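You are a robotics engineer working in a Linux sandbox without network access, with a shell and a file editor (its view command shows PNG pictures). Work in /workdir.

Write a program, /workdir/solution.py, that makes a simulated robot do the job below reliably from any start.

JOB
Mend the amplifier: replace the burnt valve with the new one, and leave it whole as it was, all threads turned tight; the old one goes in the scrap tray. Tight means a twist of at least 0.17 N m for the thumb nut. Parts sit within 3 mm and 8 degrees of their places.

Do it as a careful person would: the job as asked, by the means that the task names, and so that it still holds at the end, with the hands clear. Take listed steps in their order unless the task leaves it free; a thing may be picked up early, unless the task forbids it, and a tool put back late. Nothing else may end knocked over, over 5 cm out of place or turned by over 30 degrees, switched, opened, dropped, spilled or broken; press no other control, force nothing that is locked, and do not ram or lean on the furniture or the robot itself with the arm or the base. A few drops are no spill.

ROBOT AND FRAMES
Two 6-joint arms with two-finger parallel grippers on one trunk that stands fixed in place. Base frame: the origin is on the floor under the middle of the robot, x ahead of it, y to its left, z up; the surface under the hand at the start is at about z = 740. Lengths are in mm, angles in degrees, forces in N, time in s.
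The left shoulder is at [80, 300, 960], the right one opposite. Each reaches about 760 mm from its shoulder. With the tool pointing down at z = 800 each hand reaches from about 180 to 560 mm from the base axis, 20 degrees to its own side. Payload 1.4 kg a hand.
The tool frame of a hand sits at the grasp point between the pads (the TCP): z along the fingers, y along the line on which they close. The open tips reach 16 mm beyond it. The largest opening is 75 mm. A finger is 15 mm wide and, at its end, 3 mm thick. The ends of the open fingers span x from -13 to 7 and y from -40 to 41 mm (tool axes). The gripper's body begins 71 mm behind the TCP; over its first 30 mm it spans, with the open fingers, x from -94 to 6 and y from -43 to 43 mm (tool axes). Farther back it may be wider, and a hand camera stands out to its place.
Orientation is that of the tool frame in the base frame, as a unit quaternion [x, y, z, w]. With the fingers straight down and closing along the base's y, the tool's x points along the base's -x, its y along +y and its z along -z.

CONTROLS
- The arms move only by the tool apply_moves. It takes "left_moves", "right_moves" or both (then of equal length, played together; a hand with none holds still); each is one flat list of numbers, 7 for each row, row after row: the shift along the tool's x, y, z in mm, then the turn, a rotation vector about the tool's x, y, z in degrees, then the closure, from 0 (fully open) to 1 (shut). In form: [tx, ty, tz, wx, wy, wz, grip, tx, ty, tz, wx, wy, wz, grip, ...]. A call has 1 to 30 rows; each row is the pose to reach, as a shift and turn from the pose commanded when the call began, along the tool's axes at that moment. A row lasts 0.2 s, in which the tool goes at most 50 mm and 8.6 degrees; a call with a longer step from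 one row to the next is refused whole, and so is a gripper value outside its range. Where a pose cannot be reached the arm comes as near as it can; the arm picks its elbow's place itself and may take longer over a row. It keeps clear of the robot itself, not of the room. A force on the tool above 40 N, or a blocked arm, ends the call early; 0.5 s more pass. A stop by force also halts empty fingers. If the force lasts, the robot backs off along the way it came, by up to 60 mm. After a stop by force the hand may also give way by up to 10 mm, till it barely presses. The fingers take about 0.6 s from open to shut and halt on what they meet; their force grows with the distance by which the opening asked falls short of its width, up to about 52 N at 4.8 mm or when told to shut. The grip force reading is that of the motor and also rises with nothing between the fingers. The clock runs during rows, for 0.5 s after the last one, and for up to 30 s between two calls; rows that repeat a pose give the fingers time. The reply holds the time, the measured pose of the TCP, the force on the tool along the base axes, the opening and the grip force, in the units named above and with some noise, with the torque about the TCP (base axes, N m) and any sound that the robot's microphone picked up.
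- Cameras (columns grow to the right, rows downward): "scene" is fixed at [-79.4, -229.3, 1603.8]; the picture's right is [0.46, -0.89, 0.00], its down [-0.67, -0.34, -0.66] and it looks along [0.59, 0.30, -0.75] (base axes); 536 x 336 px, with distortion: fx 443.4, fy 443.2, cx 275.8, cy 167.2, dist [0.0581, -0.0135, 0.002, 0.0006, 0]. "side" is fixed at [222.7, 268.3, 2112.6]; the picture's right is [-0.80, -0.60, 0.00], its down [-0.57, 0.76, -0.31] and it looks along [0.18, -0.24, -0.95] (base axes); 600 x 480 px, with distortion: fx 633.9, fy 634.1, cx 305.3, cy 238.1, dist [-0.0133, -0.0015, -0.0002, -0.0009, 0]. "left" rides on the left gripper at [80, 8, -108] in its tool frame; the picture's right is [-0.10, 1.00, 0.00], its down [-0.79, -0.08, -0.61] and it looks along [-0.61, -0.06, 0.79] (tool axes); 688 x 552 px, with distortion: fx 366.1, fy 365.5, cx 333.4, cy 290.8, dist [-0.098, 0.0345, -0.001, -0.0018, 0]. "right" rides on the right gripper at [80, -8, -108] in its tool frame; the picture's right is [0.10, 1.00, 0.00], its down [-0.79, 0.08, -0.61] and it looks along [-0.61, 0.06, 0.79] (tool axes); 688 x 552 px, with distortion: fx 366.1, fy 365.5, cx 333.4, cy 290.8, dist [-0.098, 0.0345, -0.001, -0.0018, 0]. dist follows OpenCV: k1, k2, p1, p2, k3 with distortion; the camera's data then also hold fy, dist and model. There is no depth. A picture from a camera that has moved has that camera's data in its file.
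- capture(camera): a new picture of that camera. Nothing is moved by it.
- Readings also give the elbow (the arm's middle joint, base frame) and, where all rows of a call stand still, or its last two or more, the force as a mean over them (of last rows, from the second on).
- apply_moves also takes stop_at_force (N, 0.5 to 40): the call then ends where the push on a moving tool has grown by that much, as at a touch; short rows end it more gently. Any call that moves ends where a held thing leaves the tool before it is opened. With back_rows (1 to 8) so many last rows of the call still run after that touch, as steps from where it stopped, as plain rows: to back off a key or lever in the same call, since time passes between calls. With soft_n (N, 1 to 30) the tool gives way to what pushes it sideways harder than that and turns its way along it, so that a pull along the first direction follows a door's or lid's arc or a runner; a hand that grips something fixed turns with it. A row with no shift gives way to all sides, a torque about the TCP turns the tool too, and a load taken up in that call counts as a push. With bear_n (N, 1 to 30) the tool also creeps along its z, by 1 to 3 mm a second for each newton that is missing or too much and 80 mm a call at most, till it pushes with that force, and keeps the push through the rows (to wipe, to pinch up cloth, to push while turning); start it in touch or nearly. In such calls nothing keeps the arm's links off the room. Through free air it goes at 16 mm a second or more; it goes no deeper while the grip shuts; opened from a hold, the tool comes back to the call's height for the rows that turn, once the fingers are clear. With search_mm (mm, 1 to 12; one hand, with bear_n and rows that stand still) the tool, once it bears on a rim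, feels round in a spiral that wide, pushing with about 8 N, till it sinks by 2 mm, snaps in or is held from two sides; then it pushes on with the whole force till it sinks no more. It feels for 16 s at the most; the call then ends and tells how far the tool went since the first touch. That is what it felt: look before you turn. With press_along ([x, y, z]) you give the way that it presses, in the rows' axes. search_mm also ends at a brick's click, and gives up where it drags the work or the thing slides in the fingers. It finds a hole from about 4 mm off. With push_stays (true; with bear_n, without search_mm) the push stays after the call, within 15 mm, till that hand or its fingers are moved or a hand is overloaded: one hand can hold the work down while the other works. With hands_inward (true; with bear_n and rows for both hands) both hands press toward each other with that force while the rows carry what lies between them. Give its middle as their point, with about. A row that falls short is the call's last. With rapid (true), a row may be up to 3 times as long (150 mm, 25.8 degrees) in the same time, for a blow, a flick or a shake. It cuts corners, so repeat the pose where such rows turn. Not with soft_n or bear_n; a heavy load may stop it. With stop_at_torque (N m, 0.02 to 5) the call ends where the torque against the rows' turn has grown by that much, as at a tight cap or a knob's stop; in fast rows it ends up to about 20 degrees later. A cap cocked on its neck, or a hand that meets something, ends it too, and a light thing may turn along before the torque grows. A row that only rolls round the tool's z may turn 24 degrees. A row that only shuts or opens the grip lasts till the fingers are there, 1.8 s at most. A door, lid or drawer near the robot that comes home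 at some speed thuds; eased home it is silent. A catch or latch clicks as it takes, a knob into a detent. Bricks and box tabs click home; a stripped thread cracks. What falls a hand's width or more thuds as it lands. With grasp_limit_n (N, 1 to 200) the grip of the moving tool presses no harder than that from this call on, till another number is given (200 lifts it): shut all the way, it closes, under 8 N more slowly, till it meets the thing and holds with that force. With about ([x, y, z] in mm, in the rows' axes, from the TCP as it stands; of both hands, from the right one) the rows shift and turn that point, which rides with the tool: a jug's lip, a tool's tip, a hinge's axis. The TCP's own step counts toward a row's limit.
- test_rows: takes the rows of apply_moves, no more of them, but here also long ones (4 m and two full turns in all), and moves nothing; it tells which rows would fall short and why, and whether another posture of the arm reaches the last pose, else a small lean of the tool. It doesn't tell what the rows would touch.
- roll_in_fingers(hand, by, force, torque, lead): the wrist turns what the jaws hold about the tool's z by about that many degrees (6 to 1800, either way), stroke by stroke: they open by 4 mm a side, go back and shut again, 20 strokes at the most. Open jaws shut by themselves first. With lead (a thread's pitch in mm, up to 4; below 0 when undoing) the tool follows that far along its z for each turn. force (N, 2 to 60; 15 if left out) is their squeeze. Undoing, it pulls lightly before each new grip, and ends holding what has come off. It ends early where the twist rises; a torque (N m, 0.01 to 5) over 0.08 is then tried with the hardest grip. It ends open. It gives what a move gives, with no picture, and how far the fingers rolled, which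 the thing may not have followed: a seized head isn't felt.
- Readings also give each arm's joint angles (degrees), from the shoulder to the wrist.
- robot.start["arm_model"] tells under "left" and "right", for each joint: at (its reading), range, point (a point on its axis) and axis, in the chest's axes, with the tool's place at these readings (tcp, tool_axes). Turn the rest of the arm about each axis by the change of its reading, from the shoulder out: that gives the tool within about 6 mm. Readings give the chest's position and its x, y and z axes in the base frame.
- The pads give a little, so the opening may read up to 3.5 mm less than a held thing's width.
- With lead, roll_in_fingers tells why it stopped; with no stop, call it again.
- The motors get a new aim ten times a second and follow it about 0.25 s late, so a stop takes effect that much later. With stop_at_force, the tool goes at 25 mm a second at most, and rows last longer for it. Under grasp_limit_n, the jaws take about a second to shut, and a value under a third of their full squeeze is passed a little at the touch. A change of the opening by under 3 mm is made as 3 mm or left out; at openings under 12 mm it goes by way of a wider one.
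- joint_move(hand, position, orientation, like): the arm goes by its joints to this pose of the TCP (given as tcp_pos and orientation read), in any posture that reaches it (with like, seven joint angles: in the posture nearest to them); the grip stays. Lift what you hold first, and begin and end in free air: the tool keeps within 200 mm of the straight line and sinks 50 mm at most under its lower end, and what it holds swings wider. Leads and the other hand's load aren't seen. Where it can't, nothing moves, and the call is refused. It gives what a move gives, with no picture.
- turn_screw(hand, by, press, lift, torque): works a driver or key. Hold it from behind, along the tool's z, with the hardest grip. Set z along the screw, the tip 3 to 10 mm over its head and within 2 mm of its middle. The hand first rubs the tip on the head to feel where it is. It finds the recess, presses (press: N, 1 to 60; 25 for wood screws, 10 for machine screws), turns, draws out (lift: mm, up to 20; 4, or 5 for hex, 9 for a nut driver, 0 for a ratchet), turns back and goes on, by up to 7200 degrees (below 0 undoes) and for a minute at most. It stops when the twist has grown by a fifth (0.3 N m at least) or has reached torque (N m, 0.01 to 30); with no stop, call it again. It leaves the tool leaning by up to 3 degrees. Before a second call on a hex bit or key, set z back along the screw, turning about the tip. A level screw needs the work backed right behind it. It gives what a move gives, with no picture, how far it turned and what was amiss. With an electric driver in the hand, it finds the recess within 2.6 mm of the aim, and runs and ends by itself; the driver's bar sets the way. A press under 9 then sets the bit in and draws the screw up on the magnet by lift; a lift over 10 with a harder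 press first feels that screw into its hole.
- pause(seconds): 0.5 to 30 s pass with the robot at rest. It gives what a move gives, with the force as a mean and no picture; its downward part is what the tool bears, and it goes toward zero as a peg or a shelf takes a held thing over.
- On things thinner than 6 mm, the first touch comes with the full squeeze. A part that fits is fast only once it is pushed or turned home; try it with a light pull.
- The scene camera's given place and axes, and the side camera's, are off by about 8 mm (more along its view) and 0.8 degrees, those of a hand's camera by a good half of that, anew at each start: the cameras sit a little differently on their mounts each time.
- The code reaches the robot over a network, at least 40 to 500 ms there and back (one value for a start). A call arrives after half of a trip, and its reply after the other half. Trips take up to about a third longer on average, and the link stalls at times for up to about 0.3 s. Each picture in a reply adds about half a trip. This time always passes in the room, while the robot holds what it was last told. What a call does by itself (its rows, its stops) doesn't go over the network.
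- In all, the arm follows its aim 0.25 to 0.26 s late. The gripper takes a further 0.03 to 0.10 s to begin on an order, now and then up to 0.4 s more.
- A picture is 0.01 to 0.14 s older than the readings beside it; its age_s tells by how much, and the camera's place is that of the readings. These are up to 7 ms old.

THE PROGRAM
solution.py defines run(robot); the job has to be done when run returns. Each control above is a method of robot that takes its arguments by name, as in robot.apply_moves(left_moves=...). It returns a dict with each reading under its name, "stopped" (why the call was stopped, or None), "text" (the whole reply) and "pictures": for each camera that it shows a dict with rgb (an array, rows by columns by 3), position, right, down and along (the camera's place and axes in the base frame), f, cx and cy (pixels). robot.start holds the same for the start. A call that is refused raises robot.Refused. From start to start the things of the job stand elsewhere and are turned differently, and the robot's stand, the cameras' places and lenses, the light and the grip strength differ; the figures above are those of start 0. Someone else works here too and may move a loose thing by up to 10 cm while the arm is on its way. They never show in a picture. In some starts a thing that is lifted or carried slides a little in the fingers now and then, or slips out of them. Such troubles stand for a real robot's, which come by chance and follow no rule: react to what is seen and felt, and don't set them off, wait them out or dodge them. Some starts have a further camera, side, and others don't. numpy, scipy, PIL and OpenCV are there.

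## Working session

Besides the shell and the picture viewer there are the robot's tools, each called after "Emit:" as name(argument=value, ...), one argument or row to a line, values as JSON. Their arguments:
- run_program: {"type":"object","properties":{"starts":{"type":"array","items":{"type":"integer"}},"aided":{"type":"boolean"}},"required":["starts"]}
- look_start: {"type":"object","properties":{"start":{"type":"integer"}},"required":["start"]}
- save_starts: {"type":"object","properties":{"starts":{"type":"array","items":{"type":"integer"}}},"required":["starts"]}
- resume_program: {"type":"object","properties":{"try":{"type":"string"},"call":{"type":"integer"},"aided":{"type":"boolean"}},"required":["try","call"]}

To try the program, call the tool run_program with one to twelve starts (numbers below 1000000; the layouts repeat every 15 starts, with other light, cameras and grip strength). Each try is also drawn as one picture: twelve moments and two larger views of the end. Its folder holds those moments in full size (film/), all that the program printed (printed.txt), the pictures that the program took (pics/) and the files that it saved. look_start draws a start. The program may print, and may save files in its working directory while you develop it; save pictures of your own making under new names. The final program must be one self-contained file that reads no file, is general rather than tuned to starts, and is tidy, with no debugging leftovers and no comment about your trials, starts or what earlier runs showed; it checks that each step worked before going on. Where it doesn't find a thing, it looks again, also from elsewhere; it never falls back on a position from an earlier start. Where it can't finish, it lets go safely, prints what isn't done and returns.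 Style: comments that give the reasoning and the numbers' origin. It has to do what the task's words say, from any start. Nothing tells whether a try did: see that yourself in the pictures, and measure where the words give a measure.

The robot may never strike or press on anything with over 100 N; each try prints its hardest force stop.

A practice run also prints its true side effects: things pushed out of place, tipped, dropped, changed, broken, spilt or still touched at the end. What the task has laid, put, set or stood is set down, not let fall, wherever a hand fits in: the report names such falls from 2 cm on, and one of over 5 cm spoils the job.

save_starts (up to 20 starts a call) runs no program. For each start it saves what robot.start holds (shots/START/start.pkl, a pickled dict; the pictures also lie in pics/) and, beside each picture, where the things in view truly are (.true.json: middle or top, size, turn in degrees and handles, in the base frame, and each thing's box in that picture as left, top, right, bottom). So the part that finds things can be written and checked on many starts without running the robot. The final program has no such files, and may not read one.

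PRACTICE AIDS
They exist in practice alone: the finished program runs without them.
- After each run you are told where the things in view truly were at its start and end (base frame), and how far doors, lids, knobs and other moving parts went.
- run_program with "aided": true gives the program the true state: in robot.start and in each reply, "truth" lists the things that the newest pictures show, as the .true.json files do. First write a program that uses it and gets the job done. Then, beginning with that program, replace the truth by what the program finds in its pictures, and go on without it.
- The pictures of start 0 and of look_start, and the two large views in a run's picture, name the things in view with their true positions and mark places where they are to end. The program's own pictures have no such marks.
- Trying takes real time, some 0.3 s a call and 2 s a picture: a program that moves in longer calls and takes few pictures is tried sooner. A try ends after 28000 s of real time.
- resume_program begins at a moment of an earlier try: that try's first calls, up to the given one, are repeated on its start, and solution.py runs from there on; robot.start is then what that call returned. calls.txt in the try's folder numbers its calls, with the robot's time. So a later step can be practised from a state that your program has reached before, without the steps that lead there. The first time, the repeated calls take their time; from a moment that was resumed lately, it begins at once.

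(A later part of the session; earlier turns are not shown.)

```bash
cd /workdir; cat src/30_arm.py src/40_parts.py
```

```text
# ---------------------------------------------------------------- the arm

# Spheres round the moving parts; sizes are those of the task's text and of the hand's pictures.
# The shut finger on the +y side is a wedge: at each z of the tool, its far edge (x) and half its thickness.
FINGER_ROWS = [(14.5, -6, 1.5), (8, -10.5, 2.1), (0, -16, 2.7), (-10, -23, 3.5), (-20, -30, 5), (-32, -42, 6.7),
               (-46, -64, 8.7), (-60, -97, 11)]
FINGER_SPHERES = [((x, r, z), r) for z, far, r in FINGER_ROWS for x in np.linspace(6 - r, far + r, 4)]
# The hand and the arm: (frame of the chain, centre, radius).
ARM_SPHERES = ([(6, (x, y, -80), 17) for x in (-78, -56, -32, -8) for y in (-30, 0, 30)]
               + [(6, (-44, 0, z), 32) for z in (-105, -135, -166)]
               + [(6, (85, 0, -115), 21), (6, (50, 0, -113), 12), (6, (15, 0, -110), 12)]
               + [(3, (74, 0, 55), 42), (3, (0, 0, 0), 45), (3, (30, 0, 45), 38), (2, (0, 0, 0), 55)]
               + [(2, (x, 0, 60), 38) for x in (60, 120, 185)])
# What the hand's camera sees of a finger and of the rail behind it, as corners in the tool frame.
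FINGER_CORNERS = [(6, 0, 16), (6, 2.5, 16), (-5, 0, 16), (-5, 2.5, 16), (-50, 0, -40), (-90, 0, -61),
                  (-90, 24, -61), (4, 24, -61), (4, 0, -61), (4, 18, -38), (4, 0, -75), (4, 24, -75)]
FINGER_TIP = np.array([6.0, 1.8, 16.0])
FULL_OPENING = 75.0


def box_distance(points, pose, box):
    """Signed distance of points from a box."""
    p, spans = apply(inv(pose), points), np.reshape(box, (3, 2))
    d = np.maximum(spans[:, 0] - p, p - spans[:, 1])
    return norm(np.maximum(d, 0), axis=-1) + np.minimum(d.max(-1), 0)


def distance(points, obstacles):
    """Distance of points from the nearest of the obstacles (pose, box); what is beyond 120 mm doesn't matter."""
    least = np.full(points.shape[:-1], 120.0)
    for pose, box in obstacles:
        spans = np.reshape(box, (3, 2))
        offset = points - apply(pose, spans.mean(1))
        near = np.einsum("...i,...i->...", offset, offset) < (np.maximum(least, 0) + norm(np.diff(spans)) / 2) ** 2
        least[near] = np.minimum(least[near], box_distance(points[near], pose, box))
    return least


class Arm:
    """One arm.  Its readings are off by offsets of the joints, of its foot and of the hand, which
    are learnt from pictures; all poses that go in and out of this class are true ones."""

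    # Deviations of these offsets (six joints; shift and turn of the foot; of the hand) before any
    # picture: the task names 2 to 6 degrees for the hand, nearly all from the wrist.  The foot's yaw
    # and level place can't be told from the work's place, so they stay zero.
    UNKNOWN = np.array([0.01, 1, 1, 3, 3, 3, 0.01, 0.01, 6, 0.3, 0.8, 0.01, 8, 8, 8, 0.5, 0.5, 0.5])
    # Play of the gears: a joint trails its motor by this much.
    BACKLASH = np.array([0.17, 0.06, 0.03, 0.06, 0.05, 0.06])
    # N m for a radian between aim and joint; they agree with the sag under the cage's weight.
    STIFFNESS = np.array([80, 80, 80, 10, 10, 10.0])
    # Stick and slip make a joint's smallest moves this uncertain.
    JERK = np.array([0.1, 0.2, 0.25, 0.1, 0.08, 0.06])

    def __init__(self, robot, hand):
        self.robot, self.hand = robot, hand
        self.errors = np.zeros(18)
        self.trail = np.zeros(6)
        self.heard = ""    # the sounds since this was last emptied
        self.read(robot.start)
        self.aim = self.sent = self.q.copy()         # sent: the aim with the effort
        self.sure = False                            # whether that is just what the robot has
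        self.effort = np.zeros(3), np.zeros(3)       # force that the tool is to exert, and where in it
        self.closure = 0.0
        self.load = []    # spheres (centre, radius) of what is held, in the tool frame
        self.given_mount = inv(self.reading) @ View(robot.start["pictures"][hand]).pose
        self.mount = self.given_mount.copy()    # the camera as seen from the real fingers
        # Friction stops each joint this far short of its aim, going down and going up.
        self.dead = np.array([[0.5, 1.2, 0.85, 0.9, 0.75, 0.75]] * 2)

    # -- readings and the error model

    def read(self, reply):
        side, key = SIDE[self.hand], self.hand + "_"
        j = reply[key + "joint angles"]
        joints = np.array([-side * j[0], j[1], j[3] - 90, j[4], side * (j[5] - 90), -side * j[6]])
        self.reading = frame(reply[key + "tcp_pos"], Rotation.from_quat(reply[key + "orientation"]).as_matrix())
        # The joints are rounded to 0.1 degree, which is up to a millimetre at the tool; its place is
        # read to 0.1 mm.  Least squares gets the best of both.
        model = forward(self.hand, joints)
        weight = 0.03 / np.array([0.1, 0.1, 0.1, 0.05, 0.05, 0.05])
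        A = tool_slopes(self.hand, joints) * weight[:, None]
        q = joints + np.linalg.solve(A.T @ A + np.eye(6), A.T @ (weight * motion_of(self.reading @ inv(model), model[:3, 3])))
        if hasattr(self, "q"):
            self.trail = np.clip(self.trail - (q - self.q), -self.BACKLASH, self.BACKLASH)
        self.q, self.reply = q, reply
        self.opening = reply[key + "opening"]
        self.twist = reply[key + "wrist_torque"][2]    # about the vertical, N m
        self.heard += str(reply.get("heard") or "")

    @staticmethod
    def sag(q):
        """What the arm's weight adds to the joints, as measured against pictures: the shoulder and the
        wrist bend with their load, and the wrist's play falls to the loaded side."""
        r = np.radians(q)
        dip, sag = r[..., 1:4].sum(-1), np.zeros_like(r)
        pitch, yaw = np.cos(dip), -np.sin(r[..., 4]) * np.sin(dip)
        sag[..., 1] = 0.25 * np.sin(r[..., 1])
        sag[..., 3] = 0.36 * pitch + 0.08 * np.tanh(25 * pitch)
        sag[..., 4] = 0.1 * yaw + 0.1 * np.tanh(8 * yaw)
        return sag

    def foot(self, errors):
        return motion(errors[6:12], shoulder(self.hand))

    def camera_pose(self, q, errors):
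        return (self.foot(errors) @ forward(self.hand, q + errors[:6] + self.sag(q))
                @ motion(errors[12:]) @ self.given_mount)

    def hand_offset(self):
        return motion(self.errors[12:]) @ self.given_mount @ inv(self.mount)

    def pose_at(self, q):
        return self.camera_pose(q, self.errors) @ inv(self.mount)

    @property
    def joints(self):
        return self.q + self.trail

    @property
    def pose(self):
        return self.pose_at(self.joints)

    def joints_for(self, poses):
        q = inverse(self.hand, inv(self.foot(self.errors)) @ np.asarray(poses) @ inv(self.hand_offset())) - self.errors[:6]
        return q - self.sag(q)

    def look(self):
        """A picture from the hand, placed by the error model, with the hand itself masked."""
        reply = self.robot.capture(camera=self.hand)
        self.heard += str(reply.get("heard") or "")
        view = View(reply["pictures"][self.hand])
        view.pose = self.camera_pose(self.joints, self.errors)
        pose = self.pose
        for side in (1, -1):
            corners = (np.array(FINGER_CORNERS) + (0, self.opening / 2 + self.closure * 1.5, 0)) * (1, side, 1)
            cv2.fillConvexPoly(view.hidden, cv2.convexHull(np.int32(view.project(apply(pose, corners)))), 1)
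        rail = view.project(apply(pose, [(-70, -45, -64), (-70, 45, -64), (0, -45, -62), (0, 45, -62)]))
        view.hidden[int(rail[2:, 1].min()) - 8:] = 1
        margin = 7 if (self.mount != self.given_mount).any() else 45
        view.hidden = cv2.dilate(view.hidden, np.ones((margin, margin), np.uint8))
        return view

    # -- clearance

    def spheres(self, q, opening=None, load=None):
        """Centres (poses x spheres x 3) and radii of the fingers, the arm and the load."""
        half = (self.opening if opening is None else opening) / 2
        parts = [(6, (x, side * (y + half), z), r) for (x, y, z), r in FINGER_SPHERES for side in (1, -1)]
        parts += ARM_SPHERES + [(6, c, r) for c, r in (self.load if load is None else load)]
        frames = self.foot(self.errors) @ chain(self.hand, np.atleast_2d(q) + self.errors[:6])
        frames[:, 6] = frames[:, 6] @ self.hand_offset()
        index, centres, radii = (np.array(part) for part in zip(*parts))
        spread = np.zeros((len(index), 7, 4))
        spread[np.arange(len(index)), index] = np.c_[centres, np.ones(len(index))]
        return spread.reshape(-1, 28) @ frames[:, :, :3].swapaxes(2, 3).reshape(-1, 28, 3), radii

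    def gaps(self, q, obstacles, opening=None, load=None):
        """Gap of each sphere to the obstacles (pose, box) and the table, for each set of joint angles."""
        q = np.atleast_2d(q)
        reached = slack(q) > 1
        centres, radii = self.spheres(q[reached], opening, load)
        gaps = np.full((len(q), len(radii)), -99.0)
        gaps[reached] = np.minimum(distance(centres, obstacles), centres[..., 2] - TABLE) - radii
        return gaps

    def clearance(self, q, obstacles, opening=None):
        return self.gaps(q, obstacles, opening).min(1)

    def merit(self, poses, obstacles, opening):
        """How good poses are to work in: 1 with room to spare; 0 or less with the finger tips 1.5 mm
        from an obstacle, the rest of the fingers 3 mm, the arm 7 mm, or a joint 3 degrees from its limit."""
        q = self.joints_for(poses).reshape(-1, 6)
        gaps = np.split(self.gaps(q, obstacles, opening, []), [len(FINGER_SPHERES), 2 * len(FINGER_SPHERES)], 1)
        spare = [(gaps[0].min(1) - 1.5) / 2.5, (gaps[1].min(1) - 3) / 4, (gaps[2].min(1) - 7) / 7, (slack(q) - 3) / 5]
        return (1 - np.exp(-np.maximum(spare, -3)).sum(0) - 0.3 * strain(q)).reshape(np.shape(poses)[:-2])

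    def route(self, goal, obstacles, gap):
        """Joint waypoints to the goal: straight if that is clear, else by the shortest of many detours."""
        start = np.clip(self.q, LOW + 1.5, HIGH - 1.5)
        ends = self.clearance(np.array([start, goal]), obstacles)

        def clear(a, b, first, last):
            # Near its ends a way need not be clearer than these ends are.
            count = int(np.abs(b - a).max() / 2.5) + 2
            s = np.linspace(0, 1, count)
            need = np.minimum.reduce([gap + 0 * s, first - 2 + 1.2 * s * count, last - 2 + 1.2 * (1 - s) * count])
            return (self.clearance(a + s[:, None] * (b - a), obstacles) >= need).all()

        if clear(start, goal, *ends):
            return [goal]
        rng = np.random.default_rng(0)
        weight = np.array([1.5, 1.5, 1.2, 0.7, 0.6, 0.4])
        vias = (start + rng.random((1500, 1)) * (goal - start)
                + rng.normal(size=(1500, 6)) / weight * rng.uniform(4, 30, (1500, 1)))
        vias = vias[self.clearance(vias, obstacles) > gap + 5]
        # A load is kept low, so that it can't fall far.
        heights = bool(self.load) * np.maximum(forward(self.hand, vias)[:, 2, 3], 950)
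        vias = vias[np.argsort(norm((vias - start) * weight, axis=1) + norm((vias - goal) * weight, axis=1) + heights / 2)]
        # Out of a narrow place, the way is straight up.
        above = self.joints_for([raised(self.pose_at(q), dz) for dz in (60, 120, 180) for q in (start, goal)])
        outward, inward = [], []
        for via in np.vstack([vias[:20], above[slack(above) > 1], vias[20:150], vias[150::4]]):
            out, back = clear(start, via, ends[0], 99), clear(via, goal, 99, ends[1])
            if out and back:
                return [via, goal]
            outward += [via] * int(out)
            inward += [via] * int(back)
        for a in outward[:25]:
            for b in inward[:25]:
                if clear(a, b, 99, 99):
                    return [a, b, goal]
        if gap > 10:
            return self.route(goal, obstacles, 0.6 * gap)
        raise Trouble("no clear way for the arm")

    # -- moving

    def with_effort(self, aim):
        """The joints are springs: set off from the aim by this much, they exert the effort."""
        force, point = self.effort
        torques = np.degrees(tool_slopes(self.hand, aim, point)[:3]).T @ force / 1000
        return np.clip(aim + np.degrees(torques / self.STIFFNESS), LOW + 0.6, HIGH - 0.6)

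    def send(self, aims, **options):
        """Play joint aims, one a row.  Steps that are too long for a row are split."""
        if not self.sure:
            self.renew_aim()
        path = [self.sent]
        for aim in map(self.with_effort, aims):
            for count in itertools.count(1):
                part = np.linspace(path[-1], aim, count + 1)
                steps = inv(forward(self.hand, part[:-1])) @ forward(self.hand, part[1:])
                if norm(steps[:, :3, 3], axis=1).max() < 40 and norm(rotvec(steps), axis=1).max() < 8.3:
                    break
            path += list(part[1:])
        for first in range(1, len(path), 30):
            part = np.array(path[first:first + 30])
            steps = inv(forward(self.hand, self.sent)) @ forward(self.hand, part)
            rows = np.c_[steps[:, :3, 3], rotvec(steps), np.full(len(steps), self.closure)]
            try:
                self.read(self.robot.apply_moves(**{self.hand + "_moves": rows.ravel().tolist()}, **options))
            except self.robot.Refused as refusal:
                raise Trouble("a move was refused: %s" % refusal)
            self.sent = part[-1]
            if self.reply["stopped"] or "out of reach" in self.reply["text"]:
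                self.aim, self.sent, self.sure = self.q, self.q, False
                raise Trouble("the arm stopped: %s" % (self.reply["stopped"] or "out of reach"))
            if self.load and self.opening < 4:
                raise Trouble("the fingers are empty")
        self.aim = aims[-1]

    def renew_aim(self):
        """Rows count from the last aim, which is only roughly known at the start and after a stop, so
        set it anew.  That is refused while the hand touches something; till then the rough one will do."""
        q, here = self.q, forward(self.hand, self.q)
        with suppress(self.robot.Refused):
            self.read(self.robot.joint_move(hand=self.hand, position=here[:3, 3].tolist(),
                                            orientation=Rotation.from_matrix(here[:3, :3]).as_quat().tolist(),
                                            like=self.reply[self.hand + "_joint angles"]))
            self.sent, self.sure = q, not self.reply["stopped"]

    @property
    def middle(self):
        """The aim, counted from the joints, that just bears the arm's weight."""
        return (self.dead[1] - self.dead[0]) / 2

    def lead(self, way):
        """How far the aim has to run ahead of joints that move the given way (-1 to 1 each)."""
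        return way * np.where(way > 0, self.dead[1], self.dead[0])

    def run_joints(self, path, learn=True, **options):
        """Follow joint angles, with the aim ahead by the friction."""
        path = np.asarray(path)
        if not (slack(path) > -1).all():
            raise Trouble("a pose is out of reach")
        steps = np.diff(np.vstack([self.joints, path]), axis=0)
        way, trail, aims = np.zeros(6), self.trail, []
        for q, step in zip(path, steps):
            way = np.clip(way + step / 0.12, -1, 1)
            trail = np.clip(trail - step, -self.BACKLASH, self.BACKLASH)
            aims.append(q - trail + self.lead(way))
        before = self.q
        self.send(aims + aims[-1:] * 2, **options)
        if learn:
            for j in np.flatnonzero((np.abs(way) == 1) & (way * (self.q - before) > 0.5)):
                short = np.clip(way[j] * (self.aim[j] - self.q[j]), 0, 2.2)
                self.dead[int(way[j] > 0), j] += 0.25 * (short - self.dead[int(way[j] > 0), j])

    def travel(self, goal, obstacles, gap=15):
        """Go to a pose through free air."""
        goal = self.joints_for(goal)
        if slack(goal) < 0:
            raise Trouble("a pose is out of reach")
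        for q in self.route(goal, obstacles, gap):
            # The last bit is taken slowly, so that the joints don't coast past it.
            near = q - (q - self.joints) * min(0.5, 1.5 / max(np.abs(q - self.joints).max(), 1e-6))
            self.run_joints([near, q])

    def follow(self, poses, **options):
        self.run_joints(self.joints_for(poses), **options)

    def line(self, goal, step=8.0, **options):
        """Go straight to a pose, step mm a row."""
        far = max(norm(goal[:3, 3] - self.pose[:3, 3]) / step, norm(rotvec(goal @ inv(self.pose))) / (0.6 * step))
        self.follow(blend(self.pose, goal, int(far) + 1), **options)

    def approach(self, goal, point=(0, 0, 0), **tolerances):
        """Go straight to a pose near other things.  On a long way the joints may run some
        millimetres past their aim, so the last 6 mm are a move of their own."""
        way = goal[:3, 3] - self.pose[:3, 3]
        if norm(way) > 9:
            self.line(frame(-6 * unit(way)) @ goal)
        self.line(goal, step=2)
        return self.settle(goal, point, **tolerances)

    def settle(self, goal, point=(0, 0, 0), level=0.4, height=1.6, turn=1.0, tries=8):
        """Nudge the tool onto a pose, till the given point of it is within the tolerances."""
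        weight = 1 / np.array([level, level, height, turn, turn, turn])
        boost = np.zeros((2, 6))
        for attempt in range(tries + 1):
            miss = weight * motion_of(goal @ inv(self.pose), apply(self.pose, point))
            if attempt == tries or max(norm(miss[:2]), abs(miss[2]), norm(miss[3:])) < 1:
                break
            # Each joint that moves adds its own jerk, so take the set that is likely to end nearest.
            J = tool_slopes(self.hand, self.q, point) * weight[:, None]
            plans = []
            for bits in range(1, 64):
                A = J * (bits >> np.arange(6) & 1)
                step = np.linalg.solve(A.T @ A + np.diag(0.1 * (A * A).sum(0) + 1e-6), A.T @ miss)
                plans.append((norm(miss - A @ step) ** 2 + norm(A * self.JERK) ** 2, step))
            step = min(plans, key=lambda plan: plan[0])[1]
            way, before = np.sign(step.round(4)), self.q
            step = step + np.abs(way) * (self.trail + way * self.BACKLASH)
            # A steady aim makes a joint stick and then jump.  A push of two rows moves it by about
            # 0.6 of what the push has beyond the friction, and can be as small as needed.
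            side = (way > 0).astype(int), np.arange(6)
            push = np.where(way, step / 0.6 + self.lead(way) + way * boost[side], self.middle)
            self.send([before + push] * 2 + [before + step + self.middle] * 2)
            boost[side] += 0.8 * np.clip(way * (before + step - self.q), -0.3, 0.3)
        LOG("  settle", attempt, miss / weight)
        return attempt < tries

    def relax(self):
        """Take the aim back to where the joints are, so that they push on nothing."""
        self.send([self.q + self.middle])

    def open_to(self, opening):
        self.closure = float(np.clip(1 - opening / FULL_OPENING, 0, 1))
        self.send([self.aim])

    def grip(self, force):
        """Shut with a limited force; returns the opening."""
        self.closure = 1.0
        self.send([self.q + self.middle] * 2, grasp_limit_n=force)
        return self.opening


# ---------------------------------------------------------------- the parts
# The amplifier's frame: origin on the floor under the middle socket, x to the right as one faces the
# knobs, y to the back.  All sizes were measured in hand-camera pictures.

DECK = 796.0
CHASSIS = [("red", (-130, 130, -38, 102, 748, 794)), ("cream", (-122.5, 122.5, -38.5, -38, 751.5, 791)),
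           ("dark", (-111, -33.3, 58, 86, DECK, 857.5)), ("dark", (40.3, 104, 58, 86, DECK, 845.5)),
           ("steel", (4, 72, 14.8, DECK, 846)),
           (None, (-102, -42, 46, 98, DECK, 850)), (None, (48, 96, 46, 98, DECK, 840)),
           (None, (0, 20, -53, -38, 765, 785)), (None, (48, 68, -53, -38, 765, 785))]
# Under the cage: two posts that end in studs, three sockets with a dot in front, two sound valves.
STUD_X = 101.0
STUD_TOP = 905.0
STUD_LEAD, THREAD = 8.5, 6.5    # a nut slides this far down a stud, and is then screwed down this far
SOCKET = 799.0
INSIDE = ([("steel", (x, 0, r, z0, z1)) for x in (-STUD_X, STUD_X) for r, z0, z1 in ((4.5, DECK, 888), (3, 888, STUD_TOP))]
          + [("white", (x, 0, 18, DECK, SOCKET)) for x in (-60, 0, 60)]
          + [("white", (x, -22, 1.8, DECK, DECK + 0.1)) for x in (-60, 0, 60)]
          + [(None, (-60, 0, 15.5, SOCKET, 857)), (None, (60, 0, 17, SOCKET, 867))])

# The cage's frame is the amplifier's when it is in place.
CAGE_TOP = 890.0
HANDLE = np.array([0, 0, 918.0])
CAGE = [("dark", (-113, 113, -31, 31, DECK, CAGE_TOP)), (None, (-45, 45, -5.5, 5.5, CAGE_TOP, 924))]
SLOTS = [("slot", (s * x - 1.8, s * x + 1.8, -19, 19, CAGE_TOP, CAGE_TOP + 0.1))
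         for s in (-1, 1) for x in (4, 12, 20, 28, 52, 60, 68, 76, 84)]

# A nut's frame is at the foot of its hub.
NUT = [("brass", (0, 0, 11.85, 5.5, 13.7)), ("brass", (0, 0, 6.5, 0, 5.5)),
       ("bore", (0, 0, 3.25, 13.7, 13.8)), ("bore", (0, 0, 3.25, -0.1, 0))]
NUT_HEAD = np.array([0, 0, 10.5])

CLOSED = CHASSIS + CAGE + [("brass", (x, 0, 11.85, CAGE_TOP + 5.5, CAGE_TOP + 13.7)) for x in (-STUD_X, STUD_X)]

# A valve's frame is at the bottom of its base, z toward the dome, the white line on the -y side.
SPIGOT, PINS = 14.0, 11.0
VALVE_MIDDLE = np.array([0, 0, 32.0])
VALVE_FOOT = [("black", (0, 0, 15.5, 0, 17)), ("black", (0, 0, 3.9, -SPIGOT, 0))]
NEW_VALVE = VALVE_FOOT + [("glass", (0, 0, 14.2, 17, 68)), (None, (0, 0, 12, 68, 77))]
BURNT_VALVE = VALVE_FOOT + [("bore", (0, 0, 14.2, 17, 64)), ("milk", (0, 0, 14.2, 64, 67)),
                            ("milk", (0, 0, 13, 67, 70.5)), ("milk", (0, 0, 10.5, 70.5, 74)), ("milk", (0, 0, 6, 74, 77))]

# The block with a hole in which a valve can stand, and the scrap tray.
STAND_TOP = 760.0
STAND = [("ply", (-28, 28, -28, 28, TABLE, STAND_TOP)), ("hole", (0, 0, 10.5, STAND_TOP, STAND_TOP + 0.1))]
TRAY_SIZE = np.array([85.0, 130.0])
TRAY_FLOOR, TRAY_RIM = 744.0, 766.0
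TRAY = ([(None, (x, x + 3, -65, 65, TABLE, TRAY_RIM)) for x in (-42.5, 39.5)]
        + [(None, (-42.5, 42.5, y, y + 3, TABLE, TRAY_RIM)) for y in (-65, 62)]
        + [(None, (-42.5, 42.5, -65, 65, TABLE + 1, TRAY_FLOOR))])

# Of each thing: its solids; the point about which it is fitted; the spacing of its edge points; the
# least share of them that a true match finds; and, if it is carried, the spheres that stand for it,
# its weight, its width in the fingers, the opening with which they come to it and the axis of the
# round part that they grip.
VALVE = dict(middle=VALVE_MIDDLE, step=1.5, least=0.13, weight=0.4, width=28.5, opening=36, axle=(VALVE_MIDDLE, UP),
             spheres=[((0, 0, -5), 10)] + [((0, 0, z), 15.5) for z in (9, 27, 45, 63)])
MODELS = {
    "chassis": dict(solids=CHASSIS + INSIDE, middle=(0, 0, 830), step=2.5, least=0.15),
    "cage": dict(solids=CAGE + SLOTS, middle=(0, 0, 880), step=3.0, least=0.25, weight=2.85, width=9.5, opening=32,
                 axle=(HANDLE, (1, 0, 0)),
                 spheres=[((x, y, z), 14) for x in np.linspace(-103, 103, 8) for y in (-20, 20) for z in (808, 843, 880)]),
    "nut": dict(solids=NUT, middle=NUT_HEAD, step=1.5, least=0.19, weight=0.3, width=23, opening=36,
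                axle=(NUT_HEAD, UP), spheres=[((0, 0, 9), 12)]),
    "new valve": dict(solids=NEW_VALVE, **VALVE),
    "burnt valve": dict(solids=BURNT_VALVE, **VALVE),
    "stand": dict(solids=STAND, middle=(0, 0, STAND_TOP), step=2.0, least=0.15),
    "tray": dict(solids=TRAY, middle=(0, 0, TRAY_RIM), step=3.0),
}


class Thing(Body):
    """A body that the arm has to keep clear of."""

    def __init__(self, name, pose=None):
        self.name = name
        self.__dict__.update(MODELS[name])
        super().__init__(self.solids, pose, self.step)

    def boxes(self):
        sizes = [s if len(s) == 6 else (s[0] - s[2], s[0] + s[2], s[1] - s[2], s[1] + s[2], s[3], s[4])
                 for _, s in self.solids]
        return [(self.pose, s) for s in sizes if s[5] - s[4] > 3]

    def load(self, grasp):
        """Its spheres in the tool frame; grasp is its pose there."""
        return [(apply(grasp, centre), radius) for centre, radius in self.spheres]

    def balls(self):
        """The centres and the radii of its spheres."""
        return [np.array(part) for part in zip(*self.spheres)]

    def inner_points(self):
        centres, radii = self.balls()
        return np.vstack([centres + 0.4 * radii[:, None] * way for way in np.r_[np.eye(3), -np.eye(3)]])

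    def is_level(self, pose):
        """Is it tilted so as it rests on something flat?"""
        return abs(between(pose[:3, 2], UP) - 90 * ("valve" in self.name)) < 5

    def attitudes(self):
        """How it may lie after a fall.  The cage can only roll about its length."""
        if self.name == "cage":
            yaw = bearing(self.pose[:2, 0])
            return ([rot(z=yaw + turn) for turn in range(-90, 90, 5)]
                    + [rot(z=yaw + turn) @ rot(x=roll) for turn in range(-30, 31, 10) for roll in range(15, 360, 15)])
        step = 22.5 if self.name == "nut" else 15
        return [rot(z=yaw) @ rot(y=tilt) for tilt in np.arange(0, 181, step) for yaw in np.linspace(
            0, 360, 1 + int(360 / step * np.sin(np.radians(tilt))) * (1 + (tilt == 90)), endpoint=False)]

    def room(self, poses, obstacles):
        """Its gap to the obstacles in each of the poses."""
        centres, radii = self.balls()
        points = centres @ poses[..., :3, :3].swapaxes(-1, -2) + poses[..., None, :3, 3]
        return (distance(points, obstacles) - radii).min(-1)


def lying(x, y, yaw):
    """A valve on the table, its dome toward yaw.  The base is wider than the glass, so the dome is lower."""
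    return frame((x, y, TABLE + 15.3), rot(z=yaw) @ rot(y=91.4)) @ frame(-VALVE_MIDDLE)


def not_wood(light, red, yellow):
    return red + yellow < -0.5


# Places on the table (in the amplifier's frame) to look at, the likeliest first; and the table's
# extent, up to the leaflet that stands behind the amplifier.
TABLE_SPOTS = [(-200, -80), (-230, 80), (-40, -130), (-300, -150), (-130, -220), (110, -170), (-330, 30), (-190, 160),
               (200, -40), (0, 150)]
TABLE_TOP = (-396, 420, -303, 200)

# How a thing is sought on the table: its pose at a place, its footprint and height, the turns that
# differ, and its colour (by brightness, red over green, green over blue, each less that of the wood).
SOUGHT = {
    "new valve": (lying, (-32, 36, -14, 14), 15, range(0, 360, 6), not_wood),
    "burnt valve": (lying, (-32, 36, -14, 14), 15, range(0, 360, 6), lambda light, red, yellow: (red + yellow < -0.4) | (light < -0.4)),
    "cage": (lambda *place: placed(*place, TABLE - DECK), (-113, 113, -31, 31), 70, range(0, 180, 4), not_wood),
    "stand": (placed, (-28, 28, -28, 28), 15, range(0, 90, 8), lambda light, red, yellow: (red < -0.1) & (yellow - red > 0.08) & (light > 0)),
}
```

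```bash
cd /workdir; sed -n 1,330p src/50_job.py
```

```text
# ---------------------------------------------------------------- finding things

def search(view, spots, model, footprint, share, turns, cell, spread, others=()):
    """The best fit (x, y, yaw, quality) of model(x, y, yaw) on the table, or None.  It is tried in all
    turns wherever spots of its colour cover the given share of its footprint."""
    low = np.array([50.0, -850.0])
    grid = np.histogram2d(*spots[:, :2].T, bins=[np.arange(low[0], 950, cell), np.arange(low[1], 850, cell)])[0]
    grid = (grid > 0).astype(np.float32)
    half = int(1.3 * np.abs(footprint).max() / cell) + 1
    tried = []
    for yaw in turns:
        corners = apply(placed(0, 0, yaw), [(footprint[i], footprint[j], 0) for i, j in ((0, 2), (1, 2), (1, 3), (0, 3))])
        kernel = np.zeros((2 * half + 1, 2 * half + 1), np.float32)
        cv2.fillConvexPoly(kernel, np.int32(corners[:, 1::-1] / cell + half + 0.5), 1)
        cover = cv2.filter2D(grid, -1, kernel / kernel.sum(), borderType=cv2.BORDER_CONSTANT)
        cells = np.argwhere(cover > share)
        # Places that lie near each other share one outline.
        for block in np.unique(cells // 28, axis=0):
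            places = low + cell * (cells[(cells // 28 == block).all(1)] + 0.5)
            middle = places.mean(0)
            outline = Outline(view, model(*middle, yaw), border=100)
            if len(outline.points) > 12:
                pixels = view.project(outline.points + np.c_[places - middle, 0 * places[:, 0]][:, None])
                blur = 2 if cell * view.K[0, 0] < 4 * norm(outline.points[0] - view.eye) else 4
                score = view.edge_score(pixels, outline.gradients(), blur) / np.sqrt(len(outline.points))
                tried.append((score.max(), *places[score.argmax()], yaw))
    fits = []
    for _, x, y, yaw in sorted(tried, reverse=True)[:8]:
        bodies = model(x, y, yaw)
        pivot = Outline(view, bodies, border=100).points.mean(0)
        found = fit(view, bodies, spread, pivot, others)
        if found:
            pose = found.motion @ placed(x, y, yaw)
            # With little of the outline in view, a good match means little.
            quality = found.support / max(found.seen.sum(), 0.6 * len(Outline(view, bodies, border=300).points), 12)
            fits.append((quality, *apply(pose, pivot[2] * UP)[:2], bearing(pose[:2, 0]), found))
    if not fits:
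        return None
    quality, x, y, yaw, found = max(fits, key=lambda f: f[0])
    SHOW("search", view, found)
    return x, y, yaw, quality


def find_amplifier(view, solids):
    """Its chassis is the only large dark red thing.  The camera may be off by 8 mm and 0.8 degrees."""
    f = view.features
    red = (f[..., 1] - 0.9 * f[..., 2] > 0.35) & (view.hidden == 0)
    red = cv2.morphologyEx(red.astype(np.uint8), cv2.MORPH_OPEN, np.ones((2, 2), np.uint8))
    if not red.any():
        return None
    found = search(view, view.at_height(np.argwhere(red)[:, ::-1], DECK - 10),
                   lambda *place: [Body(solids, placed(*place), 7.0)], (-135, 135, -43, 107), 0.08,
                   range(0, 360, 6), 7.0, [8, 8, 8, 0.8, 0.8, 3])
    return found if found and found[3] > 0.22 else None


def yellow(view):
    return (view.features[..., 2] - view.features[..., 1] > 0.5) & (view.hidden == 0)


def find_tray(view):
    """It is yellow.  Its footprint lies inside its silhouette both at the height of its rim and at that
    of its foot; if that comes out too small, a part of it is hidden."""
    mask = cv2.morphologyEx(yellow(view).astype(np.uint8), cv2.MORPH_OPEN, np.ones((3, 3), np.uint8))
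    for contour in cv2.findContours(mask, cv2.RETR_EXTERNAL, cv2.CHAIN_APPROX_SIMPLE)[0]:
        if cv2.contourArea(contour) > 1500:
            rim, foot = (np.float32(view.at_height(cv2.convexHull(contour), z)[:, :2]) for z in (TRAY_RIM, TABLE + 3))
            area, footprint = cv2.intersectConvexConvex(rim, foot)
            if area > 0:
                (x, y), sides, yaw = cv2.minAreaRect(footprint)
                LOG("  tray", x, y, np.array(sides), yaw, area)
                if np.abs(np.sort(sides) - TRAY_SIZE).max() < 7 and area > 0.85 * TRAY_SIZE.prod():
                    return placed(x, y, yaw + 90 * (sides[0] > sides[1]))
    return None


def finger_tips(arm, view, pictures):
    """The camera's place relative to the open fingers, or None.  In the mean of many pictures the
    background blurs to an even tone, and the two dark tips stand out."""
    grey = np.mean(pictures, (0, 3), dtype=np.float32)
    tips = [(FINGER_TIP + (0, FULL_OPENING / 2, 0)) * (1, side, 1) for side in (-1, 1)]
    pixels = []
    for u, v in view.project(apply(view.pose @ inv(arm.given_mount), tips)).astype(int):
        patch = cv2.resize(grey[v - 45:v + 55, u - 50:u + 50], None, fx=4, fy=4, interpolation=cv2.INTER_CUBIC)
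        level = (np.percentile(patch[-40:], 10) + np.median(patch[:80])) / 2
        for _ in range(3):
            count, labels = cv2.connectedComponents((patch < level).astype(np.uint8))
            if count < 2:
                return None
            rows, columns = np.nonzero(labels == 1 + np.bincount(labels[-1], minlength=count)[1:].argmax())
            top = rows.min()
            middle = columns[rows < top + 12].mean()
            if not (24 < top < 370 and 12 < middle < 388):
                return None
            c = int(middle)
            level = (np.median(patch[top - 20:top - 8, c - 12:c + 12]) + np.median(patch[top + 14:top + 28, c - 4:c + 4])) / 2
        pixels.append((u - 50 + (middle + 0.5) / 4 - 0.5, v - 45 + top / 4 - 0.5))
    rays = view.rays(pixels) @ view.pose[:3, :3] @ arm.given_mount[:3, :3].T
    a, b = rays * np.linalg.lstsq(np.c_[-rays[0], rays[1]], tips[1] - tips[0], rcond=None)[0][:, None]
    mount = frame((tips[0] + tips[1] - a - b) / 2, arm.given_mount[:3, :3])
    LOG("tips", np.array(pixels).ravel(), b - a, mount[:3, 3] - arm.given_mount[:3, 3], mount[:3, 3] - (motion(arm.errors[12:]) @ arm.given_mount)[:3, 3])
    if norm(b - a - tips[1] + tips[0]) < 1.6 and norm(mount[:3, 3] - arm.given_mount[:3, 3]) < 30:
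        return mount
    return None


def sides_shown(pose, eyes):
    """Which degrees round a valve's base, counted from the model's line, face each eye well enough."""
    x, y, z = apply(inv(pose), np.atleast_2d(eyes)).T
    aside = np.abs(wrap(np.degrees(np.arctan2(x, -y))[:, None] - np.arange(360)))
    return (aside < 58) & (z < 2.5 * np.hypot(x, y))[:, None]


def white_line(view, pose):
    """The turn about its axis that brings the model's line onto that of a valve (or None), and
    the degrees at which it would have shown."""
    angles = np.radians(np.arange(360.0))
    normals = np.c_[np.sin(angles), -np.cos(angles), 0 * angles]
    pixels = view.project(apply(pose, 15.8 * normals[:, None] + np.arange(4, 14.0)[:, None] * UP))
    shown = sides_shown(pose, view.eye)[0] & view.shows(pixels).all(1)
    grey = np.median(view.sample(view.smooth, pixels).mean(2), 1)
    # The line is 2 mm or 8 degrees wide with black on both sides; the sheen of lamps is much wider.
    sides = np.maximum(np.roll(grey, 10), np.roll(grey, -10))
    ridge = np.log((grey + 10) / (sides + 10)) * (np.roll(shown, 8) | np.roll(shown, -8))
    peak = int(ridge.argmax())
    LOG("  line", peak, ridge[peak], shown.sum(), shown[peak])
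    if ridge[peak] < (0.35 if shown[peak] else 0.6):
        return None, shown
    around = np.arange(peak - 9, peak + 10)
    weights = np.maximum(grey[around % 360] - (grey[peak] + sides[peak]) / 2, 0)
    return float(wrap(weights @ around / weights.sum())), shown


def backed(poses, by=45.0):
    """Tool poses drawn back from a grip, half along the fingers and half up."""
    poses = np.array(poses)
    poses[..., :3, 3] += by * unit(UP - poses[..., :3, 2])
    return poses


def aslant(thing, eyes):
    """For view_of: from half above."""
    return 90 - np.abs(np.degrees(np.arcsin(unit(eyes - thing.pose[:3, 3])[:, 2])) - 45)


def turned(pose, step):
    """A pose in all turns about its own z."""
    return np.asarray(pose)[..., None, :, :] @ np.array([placed(0, 0, yaw) for yaw in np.arange(0, 360, step)])


class Job:
    def __init__(self, robot):
        self.robot = robot
        self.arms = {hand: Arm(robot, hand) for hand in SIDE}
        self.arm = None
        self.amp, self.room = None, None      # the amplifier's pose: now, and as it was first found
        self.things = []                      # those whose place is known
        self.chassis, self.cage, self.stand, self.tray = map(Thing, ("chassis", "cage", "stand", "tray"))
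        self.old, self.new, *self.nuts = map(Thing, ("burnt valve", "new valve", "nut", "nut"))
        self.held, self.grasp = None, None    # the thing in the hand and its pose in the tool frame
        self.lost = None                      # a thing that is being sought
        self.seen_pose = None                 # its pose as the last picture showed it
        self.unseen = np.ones(360, bool)      # degrees round the new valve where its line may yet be
        self.scrapped = self.fitted = False   # how far the job has got
        self.closed, self.tight = True, list(self.nuts)
        self.trouble = None                   # what went wrong last, till it has been dealt with
        self.rng = np.random.default_rng(0)
        # Points of the table round the amplifier (in its frame), and which of them were seen bare.
        self.ground = np.mgrid[slice(*TABLE_TOP[:2], 6), slice(*TABLE_TOP[2:], 6), TABLE:TABLE + 1].reshape(3, -1).T
        self.bare = np.zeros(len(self.ground), bool)

    # -- the room

    def obstacles(self, *but):
        """Boxes: the other arm, the robot's stand and mast, the leaflet, the wall and the things."""
        idle = next(arm for arm in self.arms.values() if arm is not self.arm)
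        centres, radii = idle.spheres(idle.q)
        low, high = (centres[0] - radii[:, None]).min(0), (centres[0] + radii[:, None]).max(0)
        boxes = [(np.eye(4), np.c_[low, high].ravel()), (np.eye(4), (-150, 140, -450, 450, 0, 900)),
                 (np.eye(4), (-120, 40, -60, 60, 0, 1800)),
                 (self.room, (-400, 700, 200, 600, TABLE, 1020)), (self.room, (-900, -400, -900, 600, 0, 2000))]
        if not self.things:
            boxes.append((self.amp, (-130, 130, -53, 102, TABLE, 915)))
        elif self.lost:
            # It may be anywhere, but no higher than it was; the cage, on the valves, up to 995.
            top = np.clip(apply(self.lost.pose, HANDLE)[2] + 6, 930, 995) if self.lost is self.cage else 905
            boxes += [(self.amp, (-150, 150, -100, 102, TABLE, top)),
                      (self.room, (-900, 900, -900, 900, 0, TABLE + (128 if self.lost is self.cage else 95)))]
        return boxes + [box for thing in self.things if thing not in (self.held, *but) for box in thing.boxes()]

    def travel(self, goal):
        """Go through free air, above whatever small things lie about."""
        self.arm.travel(goal, self.obstacles() + [(self.room, (-900, 900, -900, 900, 0, TABLE + 20))])

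    def over_table(self, points):
        x, y, _ = np.moveaxis(apply(inv(self.room), points), -1, 0)
        return (TABLE_TOP[0] < x) & (x < TABLE_TOP[1]) & (TABLE_TOP[2] < y) & (y < TABLE_TOP[3])

    def on_table(self, thing):
        """Is it known to rest level on the table?"""
        centres, radii = thing.balls()
        return thing in self.things and thing.is_level(thing.pose) and (apply(thing.pose, centres)[:, 2] - radii).min() < TABLE + 4

    @property
    def socket(self):
        return raised(self.amp, SOCKET)

    @property
    def hole(self):
        """That of the block in which a valve can stand."""
        return raised(self.stand.pose, STAND_TOP)

    def stud(self, side):
        return self.amp @ frame((side * STUD_X, 0, CAGE_TOP))

    def outward(self, place):
        return bearing(place[:2] - shoulder(self.arm.hand)[:2])

    # -- looking

    def look(self):
        if self.held:
            self.held.pose = self.arm.pose @ self.grasp
        return self.arm.look()

    def in_sight(self, eye, points, *but):
        others = [thing for thing in self.things if thing not in but]
        return cast(others, eye, unit(points - eye))[0] > norm(points - eye, axis=1) - 3

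    def view_of(self, target, thing=None, reach=(170, 260), worth=None):
        """A picture of a place, if possible from within reach, and from as nearly above as the arm
        allows or from where a function of the camera's place is greatest (it must be above 0)."""
        arm, poses = self.arm, []
        tries = self.rng.uniform((-115, -40, -35, reach[0]), (115, 45, 35, reach[1] + 120), (2500, 4))
        for yaw, pitch, lean, far in tries:
            R = attitude(self.outward(target) + yaw, pitch, lean) @ arm.mount[:3, :3]
            poses.append(frame(target - far * unit(R @ (0, -0.42, 1)), R))    # above the finger tips
        eyes, poses = np.array(poses)[:, :3, 3], poses @ inv(arm.mount)
        q = arm.joints_for(poses)
        score = worth(eyes) if worth else np.degrees(np.arcsin(unit(eyes - target)[:, 2]))
        good = np.flatnonzero((slack(q) > 4) & (arm.clearance(q, self.obstacles()) > 20)
                              & (poses[:, 2, 3] > TABLE + 70) & (score > 0))
        if not len(good):
            raise NoView("no place to look from")
        cost = 0.1 * np.abs(q - arm.q).max(1) + 0.4 * np.maximum(tries[:, 3] - reach[1], 0) + 100 * strain(q) - score
        good = good[np.argsort(cost[good])]
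        round_it = target + 25 * np.array([heading(a) for a in (0, 90, 180, 270)])
        self.travel(poses[next((i for i in good if self.in_sight(eyes[i], round_it, thing).all()), good[0])])
        return self.look()

    def view_aslant(self, thing):
        return self.view_of(apply(thing.pose, thing.middle), thing, worth=partial(aslant, thing))

    def match(self, view, things, spread, pivot, axes=np.eye(3)):
        """The fit of the things to a picture, or None.  spread: how far they may be off, along and about the axes."""
        others = [thing for thing in self.things if thing not in things]
        found = fit(view, things, np.kron(np.eye(2), axes) * spread, pivot, others, aloft=self.held in things)
        LOG("  match", things[0].name, found and (round(found.quality, 2), round(found.support), motion_of(found.motion, np.array(pivot)), round(found.shift, 1)))
        SHOW("match", view, found)
        return found if found and found.quality >= things[0].least and found.support >= 10 else None

    def refit(self, view, thing, shift, turn):
        """Correct the pose of a thing that rests on something, if the picture shows it there."""
        if found := self.match(view, [thing], [shift, shift, 0.8, 0.2, 0.2, turn], apply(thing.pose, thing.middle)):
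            thing.pose = found.motion @ thing.pose
        return bool(found)

    def confirm(self, thing, shift, turn):
        """The same from where the hand is, and else from elsewhere."""
        if not (self.refit(self.look(), thing, shift, turn) or self.refit(self.view_aslant(thing), thing, shift + 1, turn)):
            raise Trouble("the %s is not where it should be" % thing.name, thing)

    def open_table(self, view, *but):
        """Which ground points a picture shows, and their colour features less those of the wood."""
        points = apply(self.room, self.ground)
        pixels = view.project(points)
        seen = view.shows(pixels) & (unit(points - view.eye) @ view.pose[:3, 2] > 0.6) & (norm(points - view.eye, axis=1) < 520)
        seen[seen] = self.in_sight(view.eye, points[seen], *but)
        if seen.sum() < 100:
            raise NoView("the table is hidden")
        colours = view.sample(view.features, pixels[seen])
        warmth = colours[:, 1] + colours[:, 2]
        return seen, colours - np.median(colours[warmth >= np.percentile(warmth, 40)], 0)

    def note_bare(self, view):
        seen, tint = self.open_table(view)
        # Shade and sheen change the wood's brightness and fade it, but keep its hue.
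        self.bare[seen] = (np.abs(tint[:, 1] - tint[:, 2]) < 0.3) & (np.abs(tint[:, 1] + tint[:, 2]) < 0.62)

    def spot(self, view, thing):
        """Seek a thing all over the table in a picture; returns its pose or None."""
        if thing.name == "tray":
            return find_tray(view)
        seen, tint = self.open_table(view, thing)
        pose, footprint, height, turns, coloured = SOUGHT[thing.name]
        spots = apply(self.room, self.ground[seen][coloured(*tint.T)])
        # What is seen in front of the table lies nearer to the camera.
        spots += (view.eye - spots) * height / (view.eye[2] - TABLE)
        found = search(view, spots, lambda *place: [Body(thing.solids, pose(*place), 4.0)], footprint, 0.2, turns, 5.0,
                       [4, 4, 1, 0.2, 0.2, 4], [other for other in self.things if other is not thing])
        LOG("  spot", thing.name, found and (apply(inv(self.amp), (*found[:2], 0))[:2], round(wrap(found[2] - bearing(self.amp[:2, 0]))), round(found[3], 2)))
        return pose(*found[:3]) if found and found[3] > max(thing.least, 0.22) else None

    def sweep_table(self):
        """Pictures of the table round the amplifier."""
        for x, y in TABLE_SPOTS:
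            with suppress(NoView):
                view = self.view_of(apply(self.room, (x, y, TABLE + 15)), reach=(240, 330))
                self.note_bare(view)
                yield view

    def forget(self, thing):
        self.things = [other for other in self.things if other is not thing]
        self.lost = None if thing is self.lost else self.lost

    def lose(self, thing):
        self.forget(thing)
        self.lost = thing
        self.unseen |= thing is self.new

    def find(self, *missing):
        """Seek things all over the table."""
        for view in self.sweep_table():
            for thing in missing:
                if thing not in self.things and (pose := self.spot(view, thing)) is not None:
                    thing.pose = pose
                    self.things.append(thing)
            if all(thing in self.things for thing in missing):
                return
```

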